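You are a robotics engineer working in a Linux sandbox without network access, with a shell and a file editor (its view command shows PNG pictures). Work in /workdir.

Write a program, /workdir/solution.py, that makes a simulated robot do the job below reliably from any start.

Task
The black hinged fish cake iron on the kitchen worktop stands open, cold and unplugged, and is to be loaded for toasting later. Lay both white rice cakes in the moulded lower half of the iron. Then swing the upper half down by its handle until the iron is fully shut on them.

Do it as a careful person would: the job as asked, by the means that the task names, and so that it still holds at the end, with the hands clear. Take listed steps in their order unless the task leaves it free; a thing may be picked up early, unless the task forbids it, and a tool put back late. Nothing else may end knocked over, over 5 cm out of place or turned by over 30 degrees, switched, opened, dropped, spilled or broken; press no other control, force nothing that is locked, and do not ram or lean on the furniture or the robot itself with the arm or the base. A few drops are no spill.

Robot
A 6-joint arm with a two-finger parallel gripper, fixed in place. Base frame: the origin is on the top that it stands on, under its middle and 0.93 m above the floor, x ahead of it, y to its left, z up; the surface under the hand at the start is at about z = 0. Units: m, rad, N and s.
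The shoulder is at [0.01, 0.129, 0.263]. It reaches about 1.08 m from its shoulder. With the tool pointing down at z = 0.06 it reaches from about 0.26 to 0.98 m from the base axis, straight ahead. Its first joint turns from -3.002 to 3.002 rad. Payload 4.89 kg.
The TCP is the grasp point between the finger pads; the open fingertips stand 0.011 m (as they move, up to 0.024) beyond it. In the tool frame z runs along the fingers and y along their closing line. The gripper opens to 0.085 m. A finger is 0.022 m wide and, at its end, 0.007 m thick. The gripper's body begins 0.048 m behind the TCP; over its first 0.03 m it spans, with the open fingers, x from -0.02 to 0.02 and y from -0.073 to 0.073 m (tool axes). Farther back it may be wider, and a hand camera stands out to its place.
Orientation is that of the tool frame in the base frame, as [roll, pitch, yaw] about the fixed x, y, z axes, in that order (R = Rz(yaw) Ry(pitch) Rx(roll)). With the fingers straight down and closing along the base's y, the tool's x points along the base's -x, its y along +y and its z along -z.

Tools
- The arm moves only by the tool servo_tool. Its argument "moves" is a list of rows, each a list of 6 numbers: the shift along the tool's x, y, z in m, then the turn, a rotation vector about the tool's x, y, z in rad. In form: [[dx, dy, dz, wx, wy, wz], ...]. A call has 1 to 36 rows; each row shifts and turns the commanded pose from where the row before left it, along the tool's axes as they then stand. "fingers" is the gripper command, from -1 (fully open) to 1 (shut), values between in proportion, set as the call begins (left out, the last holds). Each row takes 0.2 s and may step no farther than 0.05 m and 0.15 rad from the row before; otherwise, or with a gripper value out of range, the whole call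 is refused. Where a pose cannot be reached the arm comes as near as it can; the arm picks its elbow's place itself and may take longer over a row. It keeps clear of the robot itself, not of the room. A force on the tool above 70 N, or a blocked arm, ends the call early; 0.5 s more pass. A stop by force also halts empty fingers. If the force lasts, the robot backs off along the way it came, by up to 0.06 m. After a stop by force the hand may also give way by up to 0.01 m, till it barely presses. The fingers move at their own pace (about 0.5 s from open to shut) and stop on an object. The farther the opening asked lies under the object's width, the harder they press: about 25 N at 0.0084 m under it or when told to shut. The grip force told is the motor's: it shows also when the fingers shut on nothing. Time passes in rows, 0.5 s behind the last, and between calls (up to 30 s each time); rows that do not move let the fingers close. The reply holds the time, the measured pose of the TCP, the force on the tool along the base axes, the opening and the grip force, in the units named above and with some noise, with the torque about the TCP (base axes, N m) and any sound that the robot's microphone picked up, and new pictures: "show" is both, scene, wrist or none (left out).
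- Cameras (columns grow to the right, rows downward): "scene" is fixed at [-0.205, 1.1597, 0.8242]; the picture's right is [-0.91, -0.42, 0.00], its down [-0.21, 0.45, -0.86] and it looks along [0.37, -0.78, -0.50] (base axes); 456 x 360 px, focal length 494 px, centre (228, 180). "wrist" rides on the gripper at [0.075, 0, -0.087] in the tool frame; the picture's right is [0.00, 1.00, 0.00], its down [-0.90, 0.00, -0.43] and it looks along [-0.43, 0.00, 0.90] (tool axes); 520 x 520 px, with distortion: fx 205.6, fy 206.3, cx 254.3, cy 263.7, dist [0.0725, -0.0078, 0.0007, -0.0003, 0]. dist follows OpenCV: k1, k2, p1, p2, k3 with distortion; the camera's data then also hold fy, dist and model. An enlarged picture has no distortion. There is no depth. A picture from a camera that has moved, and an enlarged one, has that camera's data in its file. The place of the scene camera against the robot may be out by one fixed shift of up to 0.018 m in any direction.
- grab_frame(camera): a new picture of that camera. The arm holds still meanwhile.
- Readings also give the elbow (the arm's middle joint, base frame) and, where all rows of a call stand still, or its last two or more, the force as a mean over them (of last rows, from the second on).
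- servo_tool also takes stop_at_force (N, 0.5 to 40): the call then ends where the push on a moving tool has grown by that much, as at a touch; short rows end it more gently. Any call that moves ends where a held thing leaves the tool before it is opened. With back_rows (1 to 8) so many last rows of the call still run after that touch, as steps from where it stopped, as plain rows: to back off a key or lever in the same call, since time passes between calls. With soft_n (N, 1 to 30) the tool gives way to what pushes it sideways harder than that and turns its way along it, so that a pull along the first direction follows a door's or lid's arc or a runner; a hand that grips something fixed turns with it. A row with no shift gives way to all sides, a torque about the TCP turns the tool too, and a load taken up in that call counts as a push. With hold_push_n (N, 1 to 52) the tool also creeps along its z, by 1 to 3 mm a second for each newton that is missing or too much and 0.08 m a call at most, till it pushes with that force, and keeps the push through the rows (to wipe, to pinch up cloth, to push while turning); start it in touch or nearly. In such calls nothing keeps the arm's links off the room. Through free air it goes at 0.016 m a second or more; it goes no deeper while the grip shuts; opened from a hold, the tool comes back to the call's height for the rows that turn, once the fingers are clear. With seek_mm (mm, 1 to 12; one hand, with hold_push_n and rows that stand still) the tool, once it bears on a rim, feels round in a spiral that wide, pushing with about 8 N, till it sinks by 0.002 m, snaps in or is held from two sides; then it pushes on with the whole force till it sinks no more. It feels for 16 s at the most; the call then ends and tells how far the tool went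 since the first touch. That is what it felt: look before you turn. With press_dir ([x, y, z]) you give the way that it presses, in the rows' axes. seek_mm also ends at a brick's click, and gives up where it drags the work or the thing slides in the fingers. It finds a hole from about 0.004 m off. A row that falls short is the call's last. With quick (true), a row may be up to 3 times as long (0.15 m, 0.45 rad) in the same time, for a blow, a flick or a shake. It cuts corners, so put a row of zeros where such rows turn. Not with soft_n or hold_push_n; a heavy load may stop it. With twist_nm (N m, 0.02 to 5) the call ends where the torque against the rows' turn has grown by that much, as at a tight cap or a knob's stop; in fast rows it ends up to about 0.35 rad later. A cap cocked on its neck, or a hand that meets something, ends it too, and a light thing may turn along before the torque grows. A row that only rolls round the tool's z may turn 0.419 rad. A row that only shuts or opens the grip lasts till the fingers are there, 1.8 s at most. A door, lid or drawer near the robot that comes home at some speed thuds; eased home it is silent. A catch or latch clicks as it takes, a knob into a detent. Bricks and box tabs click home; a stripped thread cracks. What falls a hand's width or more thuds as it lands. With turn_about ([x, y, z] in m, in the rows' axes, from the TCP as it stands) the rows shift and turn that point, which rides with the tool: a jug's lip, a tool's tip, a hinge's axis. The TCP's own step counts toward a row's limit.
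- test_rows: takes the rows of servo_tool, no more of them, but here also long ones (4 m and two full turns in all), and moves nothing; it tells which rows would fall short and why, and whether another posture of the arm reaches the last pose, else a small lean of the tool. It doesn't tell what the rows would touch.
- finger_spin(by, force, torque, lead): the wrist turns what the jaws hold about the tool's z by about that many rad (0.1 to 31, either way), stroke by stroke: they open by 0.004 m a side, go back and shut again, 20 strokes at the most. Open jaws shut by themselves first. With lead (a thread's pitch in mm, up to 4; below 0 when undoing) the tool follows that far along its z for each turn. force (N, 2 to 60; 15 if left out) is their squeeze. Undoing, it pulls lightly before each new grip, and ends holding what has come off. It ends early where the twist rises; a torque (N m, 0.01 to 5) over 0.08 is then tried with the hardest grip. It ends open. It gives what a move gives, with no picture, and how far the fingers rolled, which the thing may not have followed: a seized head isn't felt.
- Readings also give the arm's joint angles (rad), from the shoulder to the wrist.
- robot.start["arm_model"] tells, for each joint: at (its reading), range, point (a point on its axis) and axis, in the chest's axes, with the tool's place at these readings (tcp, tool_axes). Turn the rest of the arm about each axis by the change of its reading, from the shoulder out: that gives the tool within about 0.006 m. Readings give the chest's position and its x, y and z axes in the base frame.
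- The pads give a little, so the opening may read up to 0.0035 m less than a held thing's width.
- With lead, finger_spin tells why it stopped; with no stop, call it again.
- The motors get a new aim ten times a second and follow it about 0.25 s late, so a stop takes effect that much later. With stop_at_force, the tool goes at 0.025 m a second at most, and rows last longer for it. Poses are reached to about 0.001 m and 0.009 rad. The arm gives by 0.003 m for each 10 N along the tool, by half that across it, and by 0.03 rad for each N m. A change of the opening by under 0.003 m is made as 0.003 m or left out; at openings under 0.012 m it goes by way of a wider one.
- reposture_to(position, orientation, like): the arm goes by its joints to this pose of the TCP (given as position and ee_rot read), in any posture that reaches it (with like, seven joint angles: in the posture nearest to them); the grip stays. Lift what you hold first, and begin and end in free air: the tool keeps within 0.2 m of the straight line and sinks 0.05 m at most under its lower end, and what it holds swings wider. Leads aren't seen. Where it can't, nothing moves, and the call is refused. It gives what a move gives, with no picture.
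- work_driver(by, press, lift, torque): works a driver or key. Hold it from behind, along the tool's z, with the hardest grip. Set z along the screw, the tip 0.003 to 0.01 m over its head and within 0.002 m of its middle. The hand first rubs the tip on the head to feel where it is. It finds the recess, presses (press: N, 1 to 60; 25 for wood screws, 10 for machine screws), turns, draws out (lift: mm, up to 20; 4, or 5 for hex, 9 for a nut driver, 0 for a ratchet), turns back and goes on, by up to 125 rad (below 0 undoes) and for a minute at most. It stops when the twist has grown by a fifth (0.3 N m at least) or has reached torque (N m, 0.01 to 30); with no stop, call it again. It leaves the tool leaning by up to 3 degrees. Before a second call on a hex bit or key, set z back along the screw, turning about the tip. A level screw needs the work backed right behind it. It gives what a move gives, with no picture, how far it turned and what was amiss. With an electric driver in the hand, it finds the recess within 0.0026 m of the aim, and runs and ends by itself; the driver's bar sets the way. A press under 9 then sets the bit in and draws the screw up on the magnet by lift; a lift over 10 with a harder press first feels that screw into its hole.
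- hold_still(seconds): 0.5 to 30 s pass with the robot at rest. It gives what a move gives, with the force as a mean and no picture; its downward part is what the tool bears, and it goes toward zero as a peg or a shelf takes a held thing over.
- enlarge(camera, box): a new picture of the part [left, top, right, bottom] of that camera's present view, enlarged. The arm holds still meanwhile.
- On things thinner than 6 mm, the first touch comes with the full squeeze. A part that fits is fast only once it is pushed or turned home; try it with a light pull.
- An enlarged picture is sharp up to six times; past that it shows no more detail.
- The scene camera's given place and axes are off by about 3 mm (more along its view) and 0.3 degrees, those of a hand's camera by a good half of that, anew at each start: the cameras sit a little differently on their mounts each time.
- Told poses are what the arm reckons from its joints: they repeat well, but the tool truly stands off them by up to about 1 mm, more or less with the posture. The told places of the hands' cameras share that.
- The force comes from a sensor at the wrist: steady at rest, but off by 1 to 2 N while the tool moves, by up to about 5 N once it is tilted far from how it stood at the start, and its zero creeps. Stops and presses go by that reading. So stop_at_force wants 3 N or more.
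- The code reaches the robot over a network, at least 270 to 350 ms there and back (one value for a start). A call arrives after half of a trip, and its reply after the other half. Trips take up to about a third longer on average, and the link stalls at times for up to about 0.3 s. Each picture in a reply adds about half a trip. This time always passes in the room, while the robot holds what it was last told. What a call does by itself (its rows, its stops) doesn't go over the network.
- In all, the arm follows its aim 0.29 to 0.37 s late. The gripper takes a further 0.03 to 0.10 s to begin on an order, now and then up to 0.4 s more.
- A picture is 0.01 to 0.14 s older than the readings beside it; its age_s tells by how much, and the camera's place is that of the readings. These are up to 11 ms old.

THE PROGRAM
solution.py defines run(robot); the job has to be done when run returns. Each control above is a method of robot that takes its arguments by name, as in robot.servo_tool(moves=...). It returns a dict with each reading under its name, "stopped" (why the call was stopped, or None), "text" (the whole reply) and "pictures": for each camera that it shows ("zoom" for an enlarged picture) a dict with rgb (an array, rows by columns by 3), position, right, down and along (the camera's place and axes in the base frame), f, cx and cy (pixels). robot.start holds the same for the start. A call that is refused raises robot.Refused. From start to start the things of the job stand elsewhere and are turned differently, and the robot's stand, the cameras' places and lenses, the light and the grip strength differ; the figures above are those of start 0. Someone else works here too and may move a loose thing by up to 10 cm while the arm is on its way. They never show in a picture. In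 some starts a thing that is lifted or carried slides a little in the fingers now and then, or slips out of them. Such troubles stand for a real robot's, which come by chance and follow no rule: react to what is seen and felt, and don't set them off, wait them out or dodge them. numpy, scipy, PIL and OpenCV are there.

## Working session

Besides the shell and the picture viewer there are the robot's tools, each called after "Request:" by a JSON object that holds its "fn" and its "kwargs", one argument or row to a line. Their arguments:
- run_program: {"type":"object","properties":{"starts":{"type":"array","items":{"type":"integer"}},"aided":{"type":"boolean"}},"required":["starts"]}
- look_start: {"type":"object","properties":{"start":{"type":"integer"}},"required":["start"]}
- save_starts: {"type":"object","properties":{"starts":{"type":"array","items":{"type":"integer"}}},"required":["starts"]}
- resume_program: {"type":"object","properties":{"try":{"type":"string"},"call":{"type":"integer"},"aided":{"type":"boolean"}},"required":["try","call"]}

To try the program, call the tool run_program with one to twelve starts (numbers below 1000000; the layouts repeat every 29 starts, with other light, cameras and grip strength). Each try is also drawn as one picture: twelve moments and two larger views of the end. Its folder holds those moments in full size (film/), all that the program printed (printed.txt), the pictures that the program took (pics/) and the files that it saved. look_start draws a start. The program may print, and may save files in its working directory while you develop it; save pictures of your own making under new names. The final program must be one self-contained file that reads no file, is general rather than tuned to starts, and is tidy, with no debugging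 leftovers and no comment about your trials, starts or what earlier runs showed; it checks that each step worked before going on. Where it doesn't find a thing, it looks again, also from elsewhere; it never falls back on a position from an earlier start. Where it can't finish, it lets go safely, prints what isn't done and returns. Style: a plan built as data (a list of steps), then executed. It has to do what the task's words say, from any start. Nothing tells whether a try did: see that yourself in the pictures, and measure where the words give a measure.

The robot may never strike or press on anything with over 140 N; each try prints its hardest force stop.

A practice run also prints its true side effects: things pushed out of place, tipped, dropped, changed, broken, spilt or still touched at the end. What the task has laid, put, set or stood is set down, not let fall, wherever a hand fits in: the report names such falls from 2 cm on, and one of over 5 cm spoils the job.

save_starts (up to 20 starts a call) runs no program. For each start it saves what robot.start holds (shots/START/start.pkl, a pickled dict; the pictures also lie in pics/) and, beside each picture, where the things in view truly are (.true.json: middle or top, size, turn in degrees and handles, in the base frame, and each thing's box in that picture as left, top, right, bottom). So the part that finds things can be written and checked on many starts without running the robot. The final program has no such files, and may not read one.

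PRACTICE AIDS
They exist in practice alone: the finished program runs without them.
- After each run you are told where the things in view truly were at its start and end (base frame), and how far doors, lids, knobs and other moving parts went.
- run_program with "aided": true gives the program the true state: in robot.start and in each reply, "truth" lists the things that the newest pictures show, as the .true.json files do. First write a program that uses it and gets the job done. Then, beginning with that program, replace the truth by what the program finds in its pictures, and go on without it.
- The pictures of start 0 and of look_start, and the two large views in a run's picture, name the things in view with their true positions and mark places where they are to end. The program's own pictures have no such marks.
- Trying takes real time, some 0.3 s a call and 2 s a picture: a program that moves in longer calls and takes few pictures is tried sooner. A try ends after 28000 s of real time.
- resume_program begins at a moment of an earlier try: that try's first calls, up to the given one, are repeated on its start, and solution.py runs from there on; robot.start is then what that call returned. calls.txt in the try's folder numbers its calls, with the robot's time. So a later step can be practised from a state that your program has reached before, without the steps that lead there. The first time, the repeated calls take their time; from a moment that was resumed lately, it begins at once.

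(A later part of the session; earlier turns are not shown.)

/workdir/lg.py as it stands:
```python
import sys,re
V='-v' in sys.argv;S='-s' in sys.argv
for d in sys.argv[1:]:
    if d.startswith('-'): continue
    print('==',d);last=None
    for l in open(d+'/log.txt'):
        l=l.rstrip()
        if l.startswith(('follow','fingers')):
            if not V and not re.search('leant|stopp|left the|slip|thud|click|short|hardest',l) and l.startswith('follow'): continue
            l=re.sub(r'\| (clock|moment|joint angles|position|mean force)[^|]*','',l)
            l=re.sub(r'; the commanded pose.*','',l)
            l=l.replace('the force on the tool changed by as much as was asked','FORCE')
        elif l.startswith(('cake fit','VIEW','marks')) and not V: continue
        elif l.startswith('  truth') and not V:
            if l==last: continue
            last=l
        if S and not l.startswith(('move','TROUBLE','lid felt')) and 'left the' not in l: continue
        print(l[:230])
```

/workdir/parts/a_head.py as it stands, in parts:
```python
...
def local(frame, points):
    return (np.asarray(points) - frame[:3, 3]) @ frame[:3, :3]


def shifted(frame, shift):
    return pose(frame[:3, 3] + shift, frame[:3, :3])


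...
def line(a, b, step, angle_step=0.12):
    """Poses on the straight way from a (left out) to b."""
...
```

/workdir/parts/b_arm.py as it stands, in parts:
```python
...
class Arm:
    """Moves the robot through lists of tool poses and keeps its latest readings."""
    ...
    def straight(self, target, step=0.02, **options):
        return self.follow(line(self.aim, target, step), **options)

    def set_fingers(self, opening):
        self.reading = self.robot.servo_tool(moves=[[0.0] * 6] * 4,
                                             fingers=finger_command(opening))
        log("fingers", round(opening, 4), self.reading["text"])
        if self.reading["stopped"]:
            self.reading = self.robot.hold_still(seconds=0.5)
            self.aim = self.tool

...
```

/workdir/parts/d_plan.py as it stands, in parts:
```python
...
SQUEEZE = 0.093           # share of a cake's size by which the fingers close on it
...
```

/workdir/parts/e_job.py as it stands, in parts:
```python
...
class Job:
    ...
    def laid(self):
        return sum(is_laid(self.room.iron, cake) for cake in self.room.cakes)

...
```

View /workdir/runs/021_start49/film.png

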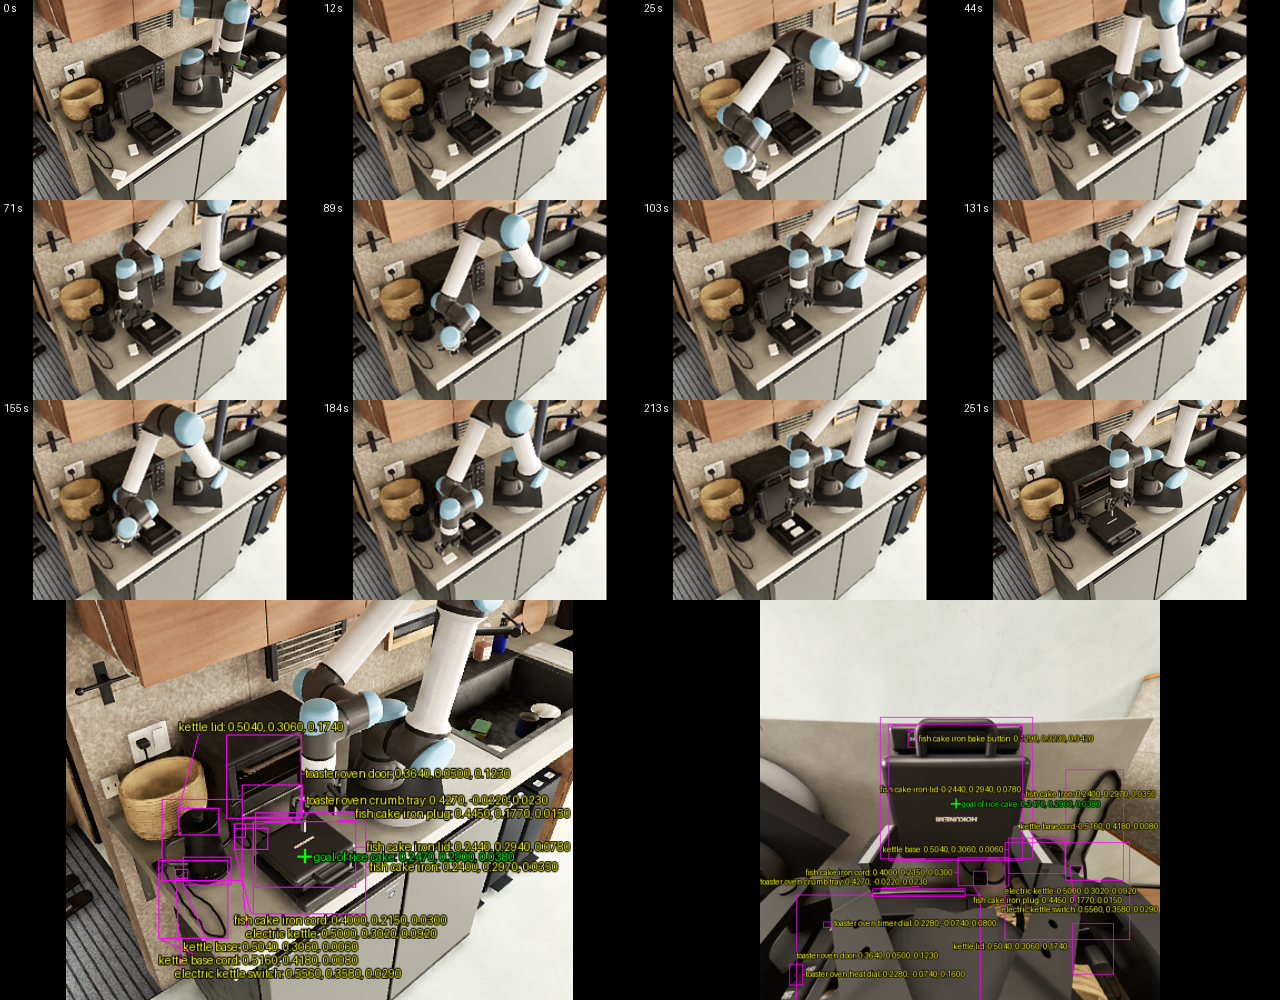

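```bash
cd /workdir && cat bexp.sh; cat parts/exp6.py; cat parts/exp5.py; python lg.py runs/021_start55 -v | cut -c1-200 | head -80
```

```text
cd /workdir/parts; cat a_head.py b_arm.py c_see.py d_plan.py e_job.py z_dev.py $1 > ../solution.py; echo "$2" >> ../solution.py; python -m py_compile ../solution.py


def run(robot):
    job = Job(robot); arm = job.arm; room = job.room
    room.set_iron(IRON0, LID_STOP)
    for to in (85, 60, 25):
        job.travel([handle_grip(room.iron, room.lid_angle) @ STAND_OFF], HANDLE_OPENING)
        swing = [handle_grip(room.iron, a) for a in np.linspace(room.lid_angle, np.radians(to), 12)]
        arm.straight(swing[0], step=0.005, stop_at_force=6)
        arm.set_fingers(0)
        print("opening", arm.opening)
        if arm.opening < 0.01:
            arm.set_fingers(0.03); arm.straight(arm.tool @ STAND_OFF); break
        arm.follow(swing[1:])
        r = robot.hold_still(seconds=1); print(to, r["wrist_force"])
        room.set_iron(room.iron, lid_angle_at(room.iron, arm.tool))
        arm.set_fingers(0.03)
        arm.straight(arm.tool @ STAND_OFF)
        print(arm.reading["text"][-200:])
        r = robot.hold_still(seconds=3)
        t = robot.grab_frame(camera="scene")["truth"]
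        t = t.get("things", t) if isinstance(t, dict) else t
        print([x for x in t if x["name"] == "fish cake iron lid"])


def run(robot):
    job = Job(robot); arm = job.arm
    job.room.set_iron(IRON0, 1.745)
    job.look_down(carry(IRON0, (0.05, -0.17, 0)))
    import pickle
    out = []
    for lean in (0, 0.6):
        T = IRON0 @ pose((0.02, -0.17, 0.075), turn(Y, lean) @ turn(X, np.pi))
        job.travel([T], 0.054)
        v = arm.view("scene")
        out.append((arm.joints, arm.opening))
        arm.close_up("scene", v, carry(IRON0, (-0.02, -0.17, 0.2)), 0.22)
    pickle.dump(out, open("joints.pkl", "wb"))
== runs/021_start55
VIEW 0
  truth [([0.369, 0.403, 0.008], -7.0, 0), ([0.3, 0.48, 0.008], -82.0, 0)]
VIEW 1
  truth [([0.369, 0.403, 0.008], -7.0, 0), ([0.3, 0.48, 0.008], -82.0, 0)]
VIEW 2
VIEW 3
marks [0.112 0.112 0.207] 0.18 1.002 [1.8 0.6 0. ]
marks [0.112 0.112 0.155] 1.44 1.034 [ -8.7 -20.5  11.3]
spotted [1.8 0.6 0. ]
follow 11 {'fingers': -1.0} [0.0008 0.0035] clock: 9.9 | wrist_force: [-0.2, -0.1, 0.4] | width: 0.0851 | grip_force: 0.1 
VIEW 4
  truth [([0.369, 0.403, 0.008], -7.0, 0), ([0.3, 0.48, 0.008], -82.0, 0)]
marks [0.104 0.106 0.186] 0.15 0.989 [1.2 0.3 0.1]
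iron [1.2 0.3 0.1]
cake fit [-0.    -0.161  0.012] [-0.0044 -0.1656  0.008 ] [1. 1.] True
cake fit [ 0.09  -0.167  0.012] [ 0.0979 -0.1718  0.008 ] [1. 1.] True
follow 7 {'fingers': -1.0} [0.0006 0.0054] clock: 14.4 | wrist_force: [-0.1, -0.4, 0.3] | width: 0.0851 | grip_force: 0.0 
VIEW 5
  truth [([0.369, 0.403, 0.008], -7.0, 0), ([0.3, 0.48, 0.008], -82.0, 0)]
cake fit [-0.003 -0.164  0.012] [-0.0047 -0.1668  0.008 ] [1. 1.] True
cake fit [ 0.09  -0.167  0.012] [ 0.0976 -0.1727  0.008 ] [1. 1.] True
cakes ['base [0.3675 0.4055 0.008 ] yaw -7 tilt 0 iron [-0.0047 -0.1668]', 'base [0.2992 0.4819 0.008 ] yaw 98 tilt 0 iron [ 0.0976 -0.1727]'] [(1.0), (1.0)]
move (-0.003,-0.166,0.008,38) L32 m1.6/1.1 >(-0.033,0.000,0.046,-90) c0.5
follow 22 {'fingers': -0.7411764705882351} [0.0004 0.0062] clock: 22.3 | wrist_force: [1.3, 0.9, -0.8] | width: 0.0739 | grip_force: 0.0 
follow 2 {} [0.0002 0.0031] clock: 23.7 | wrist_force: [1.6, 0.6, -0.7] | width: 0.0739 | grip_force: 0.1 
VIEW 6
  truth [([0.369, 0.403, 0.008], -7.0, 0), ([0.3, 0.48, 0.008], -82.0, 0)]
hover base [0.3687 0.4029 0.008 ] yaw -7 tilt 0 iron [-0.0074 -0.1658] [1. 1.] [0.0029 0.0029]
follow 12 {'stop_at_force': 4} [0.0009 0.0021] clock: 27.9 | wrist_force: [1.5, 0.7, -0.9] | width: 0.0739 | grip_force: 0.0 
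fingers 0.0544 clock: 29.9 | wrist_force: [1.2, 1.1, 0.4] | width: 0.0548 | grip_force: 2.0 
follow 2 {} [0.0004 0.0021] clock: 31.3 | wrist_force: [1.5, 0.6, -1.9] | width: 0.0548 | grip_force: 2.1 
follow 12 {} [0.0008 0.0068] clock: 35.1 | wrist_force: [2.0, -0.2, -0.4] | width: 0.0548 | grip_force: 1.3 
VIEW 7
  truth [([0.271, 0.266, 0.089], 45.0, 0), ([0.3, 0.48, 0.008], -82.0, 0)]
in hand [0.96 0.67] slide [ 0.0002 -0.0006 -0.0017] base [0.2707 0.2658 0.0876] yaw 46 tilt 1 iron [-0.0335  0.0007] [0.96 0.91 0.96]
follow 16 {'stop_at_force': 3} [0.0007 0.0033] clock: 40.1 | wrist_force: [1.6, -0.4, 0.2] | width: 0.0548 | grip_force: 1.6 | stopped in row 16: FORCE
fingers 0.07 clock: 42.1 | wrist_force: [1.5, -0.3, 0.8] | width: 0.0704 | grip_force: 0.1 
follow 4 {} [0.0011 0.005 ] clock: 44.0 | wrist_force: [2.2, -0.6, 0.5] | width: 0.0708 | grip_force: 0.2 
follow 30 {'fingers': -1.0} [0.0016 0.0052] clock: 51.4 | wrist_force: [0.4, 0.0, -0.1] | width: 0.0851 | grip_force: 0.1 
VIEW 8
  truth [([0.271, 0.266, 0.046], 45.0, 0), ([0.3, 0.48, 0.008], -82.0, 0)]
marks [0.109 0.104 0.188] 0.1 0.992 [1.4 0.4 0.1]
iron [1.4 0.4 0.1]
cake fit [-0.02  0.    0.05] [-0.0315 -0.0008  0.046 ] [1. 1.] True
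cake fit [ 0.09  -0.167  0.012] [ 0.0977 -0.172   0.008 ] [1. 1.] True
follow 8 {'fingers': -1.0} [0.0008 0.0064] clock: 56.1 | wrist_force: [-0.1, -0.2, 0.6] | width: 0.0851 | grip_force: 0.1 
VIEW 9
  truth [([0.271, 0.266, 0.046], 45.0, 0), ([0.3, 0.48, 0.008], -82.0, 0)]
cake fit [ 0.09  -0.167  0.012] [ 0.0978 -0.1731  0.008 ] [0.99 1.  ] True
cake fit [-0.02   0.011  0.05 ] [-0.0313 -0.001   0.046 ] [0.94 1.  ] True
cakes ['base [0.299  0.4824 0.008 ] yaw 98 tilt 0 iron [ 0.0978 -0.1731]', 'base [0.2691 0.2693 0.046 ] yaw 45 tilt 0 iron [-0.0313 -0.001 ]'] [(0.99), (0.94)]
move (0.100,-0.172,0.008,-37) L8 m1.7/1.1 >(0.035,0.000,0.046,-90) c0.0
follow 36 {'fingers': -0.7411764705882351} [0.0011 0.0068] clock: 66.9 | wrist_force: [-0.2, 0.4, 1.1] | width: 0.0744 | grip_force: 0.1 
follow 5 {'fingers': -0.7411764705882351} [0.001  0.0042] clock: 69.0 | wrist_force: [-0.1, -0.1, 1.1] | width: 0.0744 | grip_force: 0.1 
follow 2 {} [0.001  0.0042] clock: 70.5 | wrist_force: [0.1, -0.2, 1.4] | width: 0.0744 | grip_force: 0.1 
VIEW 10
  truth [([0.271, 0.266, 0.046], 45.0, 0), ([0.3, 0.48, 0.008], -82.0, 0)]
hover base [0.3014 0.482  0.008 ] yaw 98 tilt 0 iron [ 0.0959 -0.1745] [0.98 1.  ] [0.0025 0.0072]
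follow 12 {'stop_at_force': 4} [0.0008 0.0053] clock: 74.6 | wrist_force: [0.1, 0.4, 1.0] | width: 0.0744 | grip_force: 0.1 
fingers 0.0544 clock: 76.7 | wrist_force: [0.0, 0.3, 2.1] | width: 0.0552 | grip_force: 2.2 
follow 2 {} [0.0002 0.0053] clock: 78.2 | wrist_force: [0.2, -0.2, 0.5] | width: 0.0548 | grip_force: 1.6 
follow 12 {} [0.0008 0.0043] clock: 82.1 | wrist_force: [0.9, -0.1, 0.3] | width: 0.0548 | grip_force: 1.6 
VIEW 11
  truth [([0.271, 0.266, 0.046], 45.0, 0), ([0.221, 0.316, 0.09], -135.0, 0)]
in hand [1.   0.67] slide [-0.001   0.0015 -0.0064] base [0.2207 0.3162 0.0843] yaw 45 tilt 25 iron [0.0374 0.0004] [0.92 0.89 1.  ]
follow 16 {'stop_at_force': 3} [0.0015 0.0038] clock: 87.0 | wrist_force: [0.3, 0.0, 1.9] | width: 0.0548 | grip_force: 1.5 
fingers 0.07 clock: 89.0 | wrist_force: [0.1, 0.1, 0.9] | width: 0.07 | grip_force: 0.1 
follow 4 {} [0.0006 0.0038] clock: 90.8 | wrist_force: [0.4, 0.6, 0.3] | width: 0.07 | grip_force: 0.0 
follow 31 {'fingers': -1.0} [0.001  0.0044] clock: 98.5 | wrist_force: [-0.2, 1.0, 0.3] | width: 0.0847 | grip_force: 0.1 
VIEW 12
  truth [([0.271, 0.266, 0.046], 45.0, 0), ([0.221, 0.316, 0.046], -135.0, 0)]
marks [0.105 0.107 0.173] 0.07 0.992 [1.3 0.5 0.1]
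iron [1.3 0.5 0.1]
cake fit [ 0.037 -0.     0.03 ] [ 0.0375 -0.0006  0.046 ] [1. 1.] True
cake fit [-0.037  0.     0.05 ] [-0.0315 -0.0009  0.046 ] [1. 1.] True
follow 8 {'fingers': -1.0} [0.0007 0.0056] clock: 103.2 | wrist_force: [-0.3, 0.3, 0.8] | width: 0.0847 | grip_force: 0.1 
VIEW 13
  truth [([0.271, 0.266, 0.046], 45.0, 0), ([0.221, 0.316, 0.046], -135.0, 0)]
cake fit [-0.034 -0.003  0.05 ] [-0.0316 -0.001   0.046 ] [1. 1.] True
```

```bash
cd /workdir && cat > parts/exp7.py <<'EOF'


# experiment: lose the cake on the way into the mould
_follow = Arm.follow
_state = {"job": None, "count": 0, "done": False}
_init = Job.__init__


def _job_init(self, robot):
    _init(self, robot)
    _state["job"] = self
    h = int(abs(robot.start["position"][0]) * 1e4 + abs(robot.start["position"][1]) * 1e4 + robot.start["pictures"]["scene"]["f"] * 10)
    _state["edge"] = EDGES[h % len(EDGES)]
    _state["which"] = (h // 7) % 2


def _dropping_follow(self, poses, **options):
    job = _state["job"]
    if job and job.taken and not _state["done"] and not options and job.laid() >= _state["which"] and len(poses) > 4:
        cakes = [local(job.room.iron, (p @ job.taken.grip.load)[:3, 3]) for p in poses]
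        if np.abs(cakes[-1][:2]).max() < 0.06:
            fine = [q for a, b in zip(poses, poses[1:]) for q in line(a, b, 0.006)]
            k = next(i for i, p in enumerate(fine) if np.abs(local(job.room.iron, (p @ job.taken.grip.load)[:3, 3])[:2]).max() < _state["edge"])
            _state["done"] = True
            _follow(self, fine[:k + 1][::-3][::-1])
            size = job.taken.grip.size
            print("DROP at", local(job.room.iron, (self.tool @ job.taken.grip.load)[:3, 3]).round(3), "laid", job.laid())
            self.set_fingers(size + 0.006)
            self.straight(shifted(self.aim, 0.02 * Z))
            self.set_fingers(size * (1 - SQUEEZE))
            return False
    return _follow(self, poses, **options)


Job.__init__ = _job_init
Arm.follow = _dropping_follow
EOF
sh bexp.sh exp7.py "EDGES = [0.115, 0.10, 0.085, 0.07, 0.055]"
```

```text
(no output)
```

Request:
{"fn": "run_program", "kwargs": {
  "starts": [55,57,53,51,36,59],
  "aided": true
}}

```text
start 55: the program ran to its end; ended at 1116 s after 1148 calls; force stops 0; side effects: mochi on the floor; mochi was dropped, not set down; picture: runs/022_start55/film.png
truly, at the start (base frame, m): rice cake middle [0.369, 0.403, 0.008], turned -7.0 degrees; fish cake iron top [0.247, 0.29, 0.038], turned -135.0 degrees; rice cake middle [0.3, 0.48, 0.008], turned -82.0 degrees; fish cake iron lid middle [0.333, 0.205, 0.168], turned to 100.0 degrees (shut 0.0, open 100.0); kettle lid middle [0.504, 0.306, 0.174], turned -135.0 degrees; fish cake iron middle [0.24, 0.297, 0.035], turned -135.0 degrees; fish cake iron bake button middle [0.129, 0.323, 0.042], slid to -0.0 (shut 0.0, open 0.003); left wall cupboard door middle [0.467, 0.171, 0.76], turned to 0.0 degrees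 (shut 0.0, open 92.0)
truly, at the end (base frame, m): rice cake middle [0.271, 0.266, 0.046], turned 45.0 degrees; fish cake iron top [0.247, 0.29, 0.038], turned -135.0 degrees; rice cake middle [0.117, 0.32, -0.91], turned -137.0 degrees; fish cake iron lid middle [0.333, 0.205, 0.168], turned to 100.0 degrees (shut 0.0, open 100.0); fish cake iron bake button middle [0.129, 0.323, 0.042], slid to -0.0 (shut 0.0, open 0.003); fish cake iron middle [0.24, 0.297, 0.035], turned -135.0 degrees; kettle lid middle [0.504, 0.306, 0.174], turned -135.0 degrees; fish cake iron cord middle [0.4, 0.215, 0.03]; electric kettle middle [0.5, 0.302, 0.092], turned -135.0 degrees; kettle base cord middle [0.516, 0.418, 0.008]; kettle base middle [0.504, 0.306, 0.006], turned -135.0 degrees; electric kettle switch middle [0.556, 0.358, 0.029], turned to 0.1 degrees (shut 0.0, open 18.0); toaster oven door middle [0.364, 0.05, 0.123], turned to -0.0 degrees (shut 0.0, open 88.0)
truly, parts that move: fish cake iron lid turns from 0 (shut) to 100 (open) degrees: 100 at the start, 100 to 100 on the way, 100 at the end; fish cake iron bake button slides from 0 (shut) to 3 (open) mm: -0 at the start, -0 to -0 on the way, -0 at the end; left wall cupboard door turns from 0 (shut) to 92 (open) degrees: 0 at the start, 0 to 0 on the way, 0 at the end; toaster oven door turns from 0 (shut) to 88 (open) degrees: -0 at the start, -0 to -0 on the way, -0 at the end; electric kettle switch turns from 0 (shut) to 18 (open) degrees: 0.1 at the start, 0.1 to 0.1 on the way, 0.1 at the end; toaster oven heat dial turns from 0 (shut) to 210 (open) degrees: 0 at the start, 0 to 0 on the way, 0 at the end; toaster oven timer dial turns from 0 (shut) to 270 (open) degrees: 0 at the start, 0 to 0 on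 the way, 0 at the end; toaster oven crumb tray slides from 0 (shut) to 150 (open) mm: 0 at the start, 0 to 0 on the way, 0 at the end
done: find the iron and the rice cakes
  trouble: the rice cake is no longer where it was seen
done: lay the first rice cake in the mould
DROP at [ 0.065 -0.099  0.087] laid 1
  trouble: the rice cake slipped out
  trouble: the rice cake is no longer where it was seen
  trouble: the rice cake is no longer where it was seen
  trouble: the rice cake is no longer where it was seen
  trouble: the rice cake is no longer where it was seen
  trouble: there is no room to move a rice cake
  trouble: the rice cake is no longer where it was seen
  trouble: the rice cake is no longer where it was seen
  trouble: the rice cake is no longer where it was seen
  trouble: the rice cake is no longer where it was seen
  trouble: the rice cake is no longer where it was seen
  trouble: the rice cake is no longer where it was seen
NOT done: lay the second rice cake in the mould; swing the lid shut by its handle and take the hand clear

start 57: the program ran to its end; ended at 135 s after 66 calls; force stops 0; side effects: rice cake was let fall 4 cm into its place; picture: runs/022_start57/film.png
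truly, at the start (base frame, m): rice cake middle [0.327, 0.502, 0.008], turned 138.0 degrees; fish cake iron top [0.247, 0.29, 0.038], turned -135.0 degrees; rice cake middle [0.371, 0.415, 0.008], turned -145.0 degrees; fish cake iron lid middle [0.333, 0.205, 0.168], turned to 100.0 degrees (shut 0.0, open 100.0); left wall cupboard door middle [0.467, 0.171, 0.76], turned to 0.0 degrees (shut 0.0, open 92.0); kettle lid middle [0.504, 0.306, 0.174], turned -135.0 degrees
truly, at the end (base frame, m): rice cake middle [0.244, 0.344, 0.046], turned -159.0 degrees; fish cake iron top [0.247, 0.29, 0.038], turned -135.0 degrees; rice cake middle [0.27, 0.265, 0.046], turned -135.0 degrees; fish cake iron lid middle [0.244, 0.294, 0.078], turned to -0.0 degrees (shut 0.0, open 100.0); fish cake iron bake button middle [0.129, 0.323, 0.042], slid to -0.0 (shut 0.0, open 0.003); fish cake iron middle [0.24, 0.297, 0.035], turned -135.0 degrees; fish cake iron cord middle [0.4, 0.215, 0.03]; kettle lid middle [0.504, 0.306, 0.174], turned -135.0 degrees; toaster oven door middle [0.364, 0.05, 0.123], turned to -0.0 degrees (shut 0.0, open 88.0); electric kettle middle [0.5, 0.302, 0.092], turned -135.0 degrees; fish cake iron plug middle [0.445, 0.177, 0.015], turned -135.0 degrees; kettle base middle [0.504, 0.306, 0.006], turned -135.0 degrees; kettle base cord middle [0.516, 0.418, 0.008]; electric kettle switch middle [0.556, 0.358, 0.029], turned to 0.1 degrees (shut 0.0, open 18.0); toaster oven heat dial middle [0.228, -0.074, 0.16], turned to 0.0 degrees (shut 0.0, open 210.0); toaster oven timer dial middle [0.228, -0.074, 0.08], turned to 0.0 degrees (shut 0.0, open 270.0)
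truly, parts that move: fish cake iron lid turns from 0 (shut) to 100 (open) degrees: 100 at the start, -0 to 100 on the way, -0 at the end; left wall cupboard door turns from 0 (shut) to 92 (open) degrees: 0 at the start, 0 to 0 on the way, 0 at the end; fish cake iron bake button slides from 0 (shut) to 3 (open) mm: -0 at the start, -0 to -0 on the way, -0 at the end; toaster oven door turns from 0 (shut) to 88 (open) degrees: -0 at the start, -0 to -0 on the way, -0 at the end; electric kettle switch turns from 0 (shut) to 18 (open) degrees: 0.1 at the start, 0.1 to 0.1 on the way, 0.1 at the end; toaster oven heat dial turns from 0 (shut) to 210 (open) degrees: 0 at the start, 0 to 0 on the way, 0 at the end; toaster oven timer dial turns from 0 (shut) to 270 (open) degrees: 0 at the start, 0 to 0 on the way, 0 at the end; toaster oven crumb tray slides from 0 (shut) to 150 (open) mm: 0 at the start, 0 to 0 on the way, 0 at the end
done: find the iron and the rice cakes
done: lay the first rice cake in the mould
DROP at [ 0.046 -0.049  0.085] laid 1
  trouble: the rice cake slipped out
done: lay the second rice cake in the mould
done: swing the lid shut by its handle and take the hand clear

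start 53: the program ran to its end; ended at 197 s after 105 calls; force stops 0; side effects: none; picture: runs/022_start53/film.png
truly, at the start (base frame, m): rice cake middle [0.342, 0.427, 0.008], turned -131.0 degrees; fish cake iron top [0.247, 0.29, 0.038], turned -135.0 degrees; rice cake middle [0.327, 0.519, 0.008], turned -162.0 degrees; fish cake iron lid middle [0.333, 0.205, 0.168], turned to 100.0 degrees (shut 0.0, open 100.0)
truly, at the end (base frame, m): rice cake middle [0.224, 0.315, 0.046], turned -135.0 degrees; fish cake iron top [0.247, 0.29, 0.038], turned -135.0 degrees; rice cake middle [0.272, 0.267, 0.046], turned -135.0 degrees; fish cake iron lid middle [0.244, 0.294, 0.078], turned to -0.0 degrees (shut 0.0, open 100.0); fish cake iron bake button middle [0.129, 0.323, 0.042], slid to -0.0 (shut 0.0, open 0.003); fish cake iron middle [0.24, 0.297, 0.035], turned -135.0 degrees; fish cake iron cord middle [0.4, 0.215, 0.03]; kettle lid middle [0.504, 0.306, 0.174], turned -135.0 degrees; electric kettle middle [0.5, 0.302, 0.092], turned -135.0 degrees; toaster oven door middle [0.364, 0.05, 0.123], turned to -0.0 degrees (shut 0.0, open 88.0); fish cake iron plug middle [0.445, 0.177, 0.015], turned -135.0 degrees; kettle base middle [0.504, 0.306, 0.006], turned -135.0 degrees; kettle base cord middle [0.516, 0.418, 0.008]; electric kettle switch middle [0.556, 0.358, 0.029], turned to 0.1 degrees (shut 0.0, open 18.0); toaster oven heat dial middle [0.228, -0.074, 0.16], turned to 0.0 degrees (shut 0.0, open 210.0); toaster oven timer dial middle [0.228, -0.074, 0.08], turned to 0.0 degrees (shut 0.0, open 270.0)
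truly, parts that move: fish cake iron lid turns from 0 (shut) to 100 (open) degrees: 100 at the start, -0 to 100 on the way, -0 at the end; fish cake iron bake button slides from 0 (shut) to 3 (open) mm: -0 at the start, -0 to -0 on the way, -0 at the end; toaster oven door turns from 0 (shut) to 88 (open) degrees: -0 at the start, -0 to -0 on the way, -0 at the end; electric kettle switch turns from 0 (shut) to 18 (open) degrees: 0.1 at the start, 0.1 to 0.1 on the way, 0.1 at the end; toaster oven heat dial turns from 0 (shut) to 210 (open) degrees: 0 at the start, 0 to 0 on the way, 0 at the end; toaster oven timer dial turns from 0 (shut) to 270 (open) degrees: 0 at the start, 0 to 0 on the way, 0 at the end; toaster oven crumb tray slides from 0 (shut) to 150 (open) mm: 0 at the start, 0 to 0 on the way, 0 at the end
done: find the iron and the rice cakes
done: lay the first rice cake in the mould
DROP at [ 0.052 -0.08   0.084] laid 1
  trouble: the rice cake slipped out
done: lay the second rice cake in the mould
done: swing the lid shut by its handle and take the hand clear

start 51: the program ran to its end; ended at 248 s after 118 calls; force stops 0; side effects: none; picture: runs/022_start51/film.png
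truly, at the start (base frame, m): rice cake middle [0.366, 0.403, 0.008], turned -86.0 degrees; fish cake iron top [0.247, 0.29, 0.038], turned -135.0 degrees; rice cake middle [0.366, 0.555, 0.008], turned 39.0 degrees; fish cake iron lid middle [0.333, 0.205, 0.168], turned to 100.0 degrees (shut 0.0, open 100.0); kettle lid middle [0.504, 0.306, 0.174], turned -135.0 degrees; toaster oven door middle [0.364, 0.05, 0.123], turned to -0.0 degrees (shut 0.0, open 88.0); fish cake iron cord middle [0.4, 0.215, 0.03]; fish cake iron middle [0.24, 0.297, 0.035], turned -135.0 degrees; electric kettle middle [0.5, 0.302, 0.092], turned -135.0 degrees; fish cake iron bake button middle [0.129, 0.323, 0.042], slid to -0.0 (shut 0.0, open 0.003); toaster oven heat dial middle [0.228, -0.074, 0.16], turned to 0.0 degrees (shut 0.0, open 210.0); kettle base middle [0.504, 0.306, 0.006], turned -135.0 degrees; left wall cupboard door middle [0.467, 0.171, 0.76], turned to 0.0 degrees (shut 0.0, open 92.0); electric kettle switch middle [0.556, 0.358, 0.029], turned to 0.1 degrees (shut 0.0, open 18.0); kettle base cord middle [0.516, 0.418, 0.008]
truly, at the end (base frame, m): rice cake middle [0.224, 0.311, 0.046], turned -135.0 degrees; fish cake iron top [0.247, 0.29, 0.038], turned -135.0 degrees; rice cake middle [0.272, 0.264, 0.046], turned 45.0 degrees; fish cake iron lid middle [0.244, 0.294, 0.078], turned to -0.0 degrees (shut 0.0, open 100.0); fish cake iron bake button middle [0.129, 0.323, 0.042], slid to -0.0 (shut 0.0, open 0.003); fish cake iron middle [0.24, 0.297, 0.035], turned -135.0 degrees; fish cake iron cord middle [0.4, 0.215, 0.03]; kettle lid middle [0.504, 0.306, 0.174], turned -135.0 degrees; toaster oven door middle [0.364, 0.05, 0.123], turned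 to -0.0 degrees (shut 0.0, open 88.0); electric kettle middle [0.5, 0.302, 0.092], turned -135.0 degrees; fish cake iron plug middle [0.445, 0.177, 0.015], turned -135.0 degrees; kettle base middle [0.504, 0.306, 0.006], turned -135.0 degrees; kettle base cord middle [0.516, 0.418, 0.008]; electric kettle switch middle [0.556, 0.358, 0.029], turned to 0.1 degrees (shut 0.0, open 18.0); toaster oven heat dial middle [0.228, -0.074, 0.16], turned to 0.0 degrees (shut 0.0, open 210.0); toaster oven timer dial middle [0.228, -0.074, 0.08], turned to 0.0 degrees (shut 0.0, open 270.0)
truly, parts that move: fish cake iron lid turns from 0 (shut) to 100 (open) degrees: 100 at the start, -0 to 100 on the way, -0 at the end; toaster oven door turns from 0 (shut) to 88 (open) degrees: -0 at the start, -0 to -0 on the way, -0 at the end; fish cake iron bake button slides from 0 (shut) to 3 (open) mm: -0 at the start, -0 to -0 on the way, -0 at the end; toaster oven heat dial turns from 0 (shut) to 210 (open) degrees: 0 at the start, 0 to 0 on the way, 0 at the end; left wall cupboard door turns from 0 (shut) to 92 (open) degrees: 0 at the start, 0 to 0 on the way, 0 at the end; electric kettle switch turns from 0 (shut) to 18 (open) degrees: 0.1 at the start, 0.1 to 0.1 on the way, 0.1 at the end; toaster oven timer dial turns from 0 (shut) to 270 (open) degrees: 0 at the start, 0 to 0 on the way, 0 at the end; toaster oven crumb tray slides from 0 (shut) to 150 (open) mm: 0 at the start, 0 to 0 on the way, 0 at the end
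done: find the iron and the rice cakes
DROP at [-0.016 -0.051  0.086] laid 0
  trouble: the rice cake slipped out
  trouble: the rice cake is no longer where it was seen
done: lay the first rice cake in the mould
done: lay the second rice cake in the mould
done: swing the lid shut by its handle and take the hand clear

start 36: the program ran to its end; ended at 256 s after 129 calls; force stops 0; side effects: none; picture: runs/022_start36/film.png
truly, at the start (base frame, m): rice cake middle [0.332, 0.426, 0.008], turned -93.0 degrees; fish cake iron top [0.247, 0.29, 0.038], turned -135.0 degrees; rice cake middle [0.354, 0.516, 0.008], turned -135.0 degrees; fish cake iron lid middle [0.333, 0.205, 0.168], turned to 100.0 degrees (shut 0.0, open 100.0); kettle lid middle [0.504, 0.306, 0.174], turned -135.0 degrees; toaster oven door middle [0.364, 0.05, 0.123], turned to -0.0 degrees (shut 0.0, open 88.0); fish cake iron cord middle [0.4, 0.215, 0.03]; fish cake iron middle [0.24, 0.297, 0.035], turned -135.0 degrees; electric kettle middle [0.5, 0.302, 0.092], turned -135.0 degrees; fish cake iron bake button middle [0.129, 0.323, 0.042], slid to -0.0 (shut 0.0, open 0.003); toaster oven heat dial middle [0.228, -0.074, 0.16], turned to 0.0 degrees (shut 0.0, open 210.0); kettle base middle [0.504, 0.306, 0.006], turned -135.0 degrees; left wall cupboard door middle [0.467, 0.171, 0.76], turned to 0.0 degrees (shut 0.0, open 92.0); electric kettle switch middle [0.556, 0.358, 0.029], turned to 0.1 degrees (shut 0.0, open 18.0); kettle base cord middle [0.516, 0.418, 0.008]
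truly, at the end (base frame, m): rice cake middle [0.272, 0.265, 0.046], turned 45.0 degrees; fish cake iron top [0.248, 0.29, 0.038], turned -135.0 degrees; rice cake middle [0.218, 0.319, 0.046], turned 45.0 degrees; fish cake iron lid middle [0.244, 0.294, 0.078], turned to -0.0 degrees (shut 0.0, open 100.0); fish cake iron bake button middle [0.13, 0.322, 0.042], slid to -0.0 (shut 0.0, open 0.003); fish cake iron middle [0.241, 0.297, 0.035], turned -135.0 degrees; fish cake iron cord middle [0.4, 0.215, 0.03]; kettle lid middle [0.504, 0.306, 0.174], turned -135.0 degrees; toaster oven door middle [0.364, 0.05, 0.123], turned to -0.0 degrees (shut 0.0, open 88.0); electric kettle middle [0.5, 0.302, 0.092], turned -135.0 degrees; fish cake iron plug middle [0.445, 0.177, 0.015], turned -135.0 degrees; kettle base middle [0.504, 0.306, 0.006], turned -135.0 degrees; kettle base cord middle [0.516, 0.418, 0.008]; electric kettle switch middle [0.556, 0.358, 0.029], turned to 0.1 degrees (shut 0.0, open 18.0); toaster oven heat dial middle [0.228, -0.074, 0.16], turned to 0.0 degrees (shut 0.0, open 210.0); toaster oven timer dial middle [0.228, -0.074, 0.08], turned to 0.0 degrees (shut 0.0, open 270.0)
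truly, parts that move: fish cake iron lid turns from 0 (shut) to 100 (open) degrees: 100 at the start, -0 to 100 on the way, -0 at the end; toaster oven door turns from 0 (shut) to 88 (open) degrees: -0 at the start, -0 to -0 on the way, -0 at the end; fish cake iron bake button slides from 0 (shut) to 3 (open) mm: -0 at the start, -0 to -0 on the way, -0 at the end; toaster oven heat dial turns from 0 (shut) to 210 (open) degrees: 0 at the start, 0 to 0 on the way, 0 at the end; left wall cupboard door turns from 0 (shut) to 92 (open) degrees: 0 at the start, 0 to 0 on the way, 0 at the end; electric kettle switch turns from 0 (shut) to 18 (open) degrees: 0.1 at the start, 0.1 to 0.1 on the way, 0.1 at the end; toaster oven timer dial turns from 0 (shut) to 270 (open) degrees: 0 at the start, 0 to 0 on the way, 0 at the end; toaster oven crumb tray slides from 0 (shut) to 150 (open) mm: 0 at the start, 0 to 0 on the way, 0 at the end
done: find the iron and the rice cakes
DROP at [ 0.011 -0.111  0.087] laid 0
  trouble: the rice cake slipped out
done: lay the first rice cake in the mould
done: lay the second rice cake in the mould
done: swing the lid shut by its handle and take the hand clear

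start 59: the program ran to its end; ended at 376 s after 165 calls; force stops 0; side effects: rice cake was let fall 3 cm into its place; picture: runs/022_start59/film.png
truly, at the start (base frame, m): rice cake middle [0.304, 0.445, 0.008], turned -135.0 degrees; fish cake iron top [0.247, 0.29, 0.038], turned -135.0 degrees; rice cake middle [0.39, 0.404, 0.008], turned -95.0 degrees; fish cake iron lid middle [0.333, 0.205, 0.168], turned to 100.0 degrees (shut 0.0, open 100.0)
truly, at the end (base frame, m): rice cake middle [0.244, 0.35, 0.046], turned -124.0 degrees; fish cake iron top [0.248, 0.291, 0.038], turned -136.0 degrees; rice cake middle [0.268, 0.265, 0.046], turned -136.0 degrees; fish cake iron lid middle [0.244, 0.295, 0.078], turned to -0.0 degrees (shut 0.0, open 100.0); fish cake iron bake button middle [0.13, 0.326, 0.042], slid to -0.0 (shut 0.0, open 0.003); fish cake iron middle [0.241, 0.298, 0.035], turned -136.0 degrees; fish cake iron cord middle [0.399, 0.214, 0.03]; kettle lid middle [0.504, 0.306, 0.174], turned -135.0 degrees; toaster oven door middle [0.364, 0.05, 0.123], turned to -0.0 degrees (shut 0.0, open 88.0); electric kettle middle [0.5, 0.302, 0.092], turned -135.0 degrees; fish cake iron plug middle [0.445, 0.177, 0.015], turned -135.0 degrees; kettle base middle [0.504, 0.306, 0.006], turned -135.0 degrees; kettle base cord middle [0.516, 0.418, 0.008]; electric kettle switch middle [0.556, 0.358, 0.029], turned to 0.1 degrees (shut 0.0, open 18.0); toaster oven heat dial middle [0.228, -0.074, 0.16], turned to 0.0 degrees (shut 0.0, open 210.0); toaster oven timer dial middle [0.228, -0.074, 0.08], turned to 0.0 degrees (shut 0.0, open 270.0)
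truly, parts that move: fish cake iron lid turns from 0 (shut) to 100 (open) degrees: 100 at the start, -0 to 100 on the way, -0 at the end; fish cake iron bake button slides from 0 (shut) to 3 (open) mm: -0 at the start, -0 to -0 on the way, -0 at the end; toaster oven door turns from 0 (shut) to 88 (open) degrees: -0 at the start, -0 to -0 on the way, -0 at the end; electric kettle switch turns from 0 (shut) to 18 (open) degrees: 0.1 at the start, 0.1 to 0.1 on the way, 0.1 at the end; toaster oven heat dial turns from 0 (shut) to 210 (open) degrees: 0 at the start, 0 to 0 on the way, 0 at the end; toaster oven timer dial turns from 0 (shut) to 270 (open) degrees: 0 at the start, 0 to 0 on the way, 0 at the end; toaster oven crumb tray slides from 0 (shut) to 150 (open) mm: 0 at the start, 0 to 0 on the way, 0 at the end
done: find the iron and the rice cakes
DROP at [ 0.044 -0.049  0.086] laid 0
  trouble: the rice cake slipped out
done: lay the first rice cake in the mould
  trouble: there is no room to move a rice cake
done: lay the second rice cake in the mould
  trouble: the lid does not shut; opening it again so that it cannot fall
  trouble: the lid does not shut; opening it again so that it cannot fall
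  trouble: the lid does not shut; opening it again so that it cannot fall
done: swing the lid shut by its handle and take the hand clear
```

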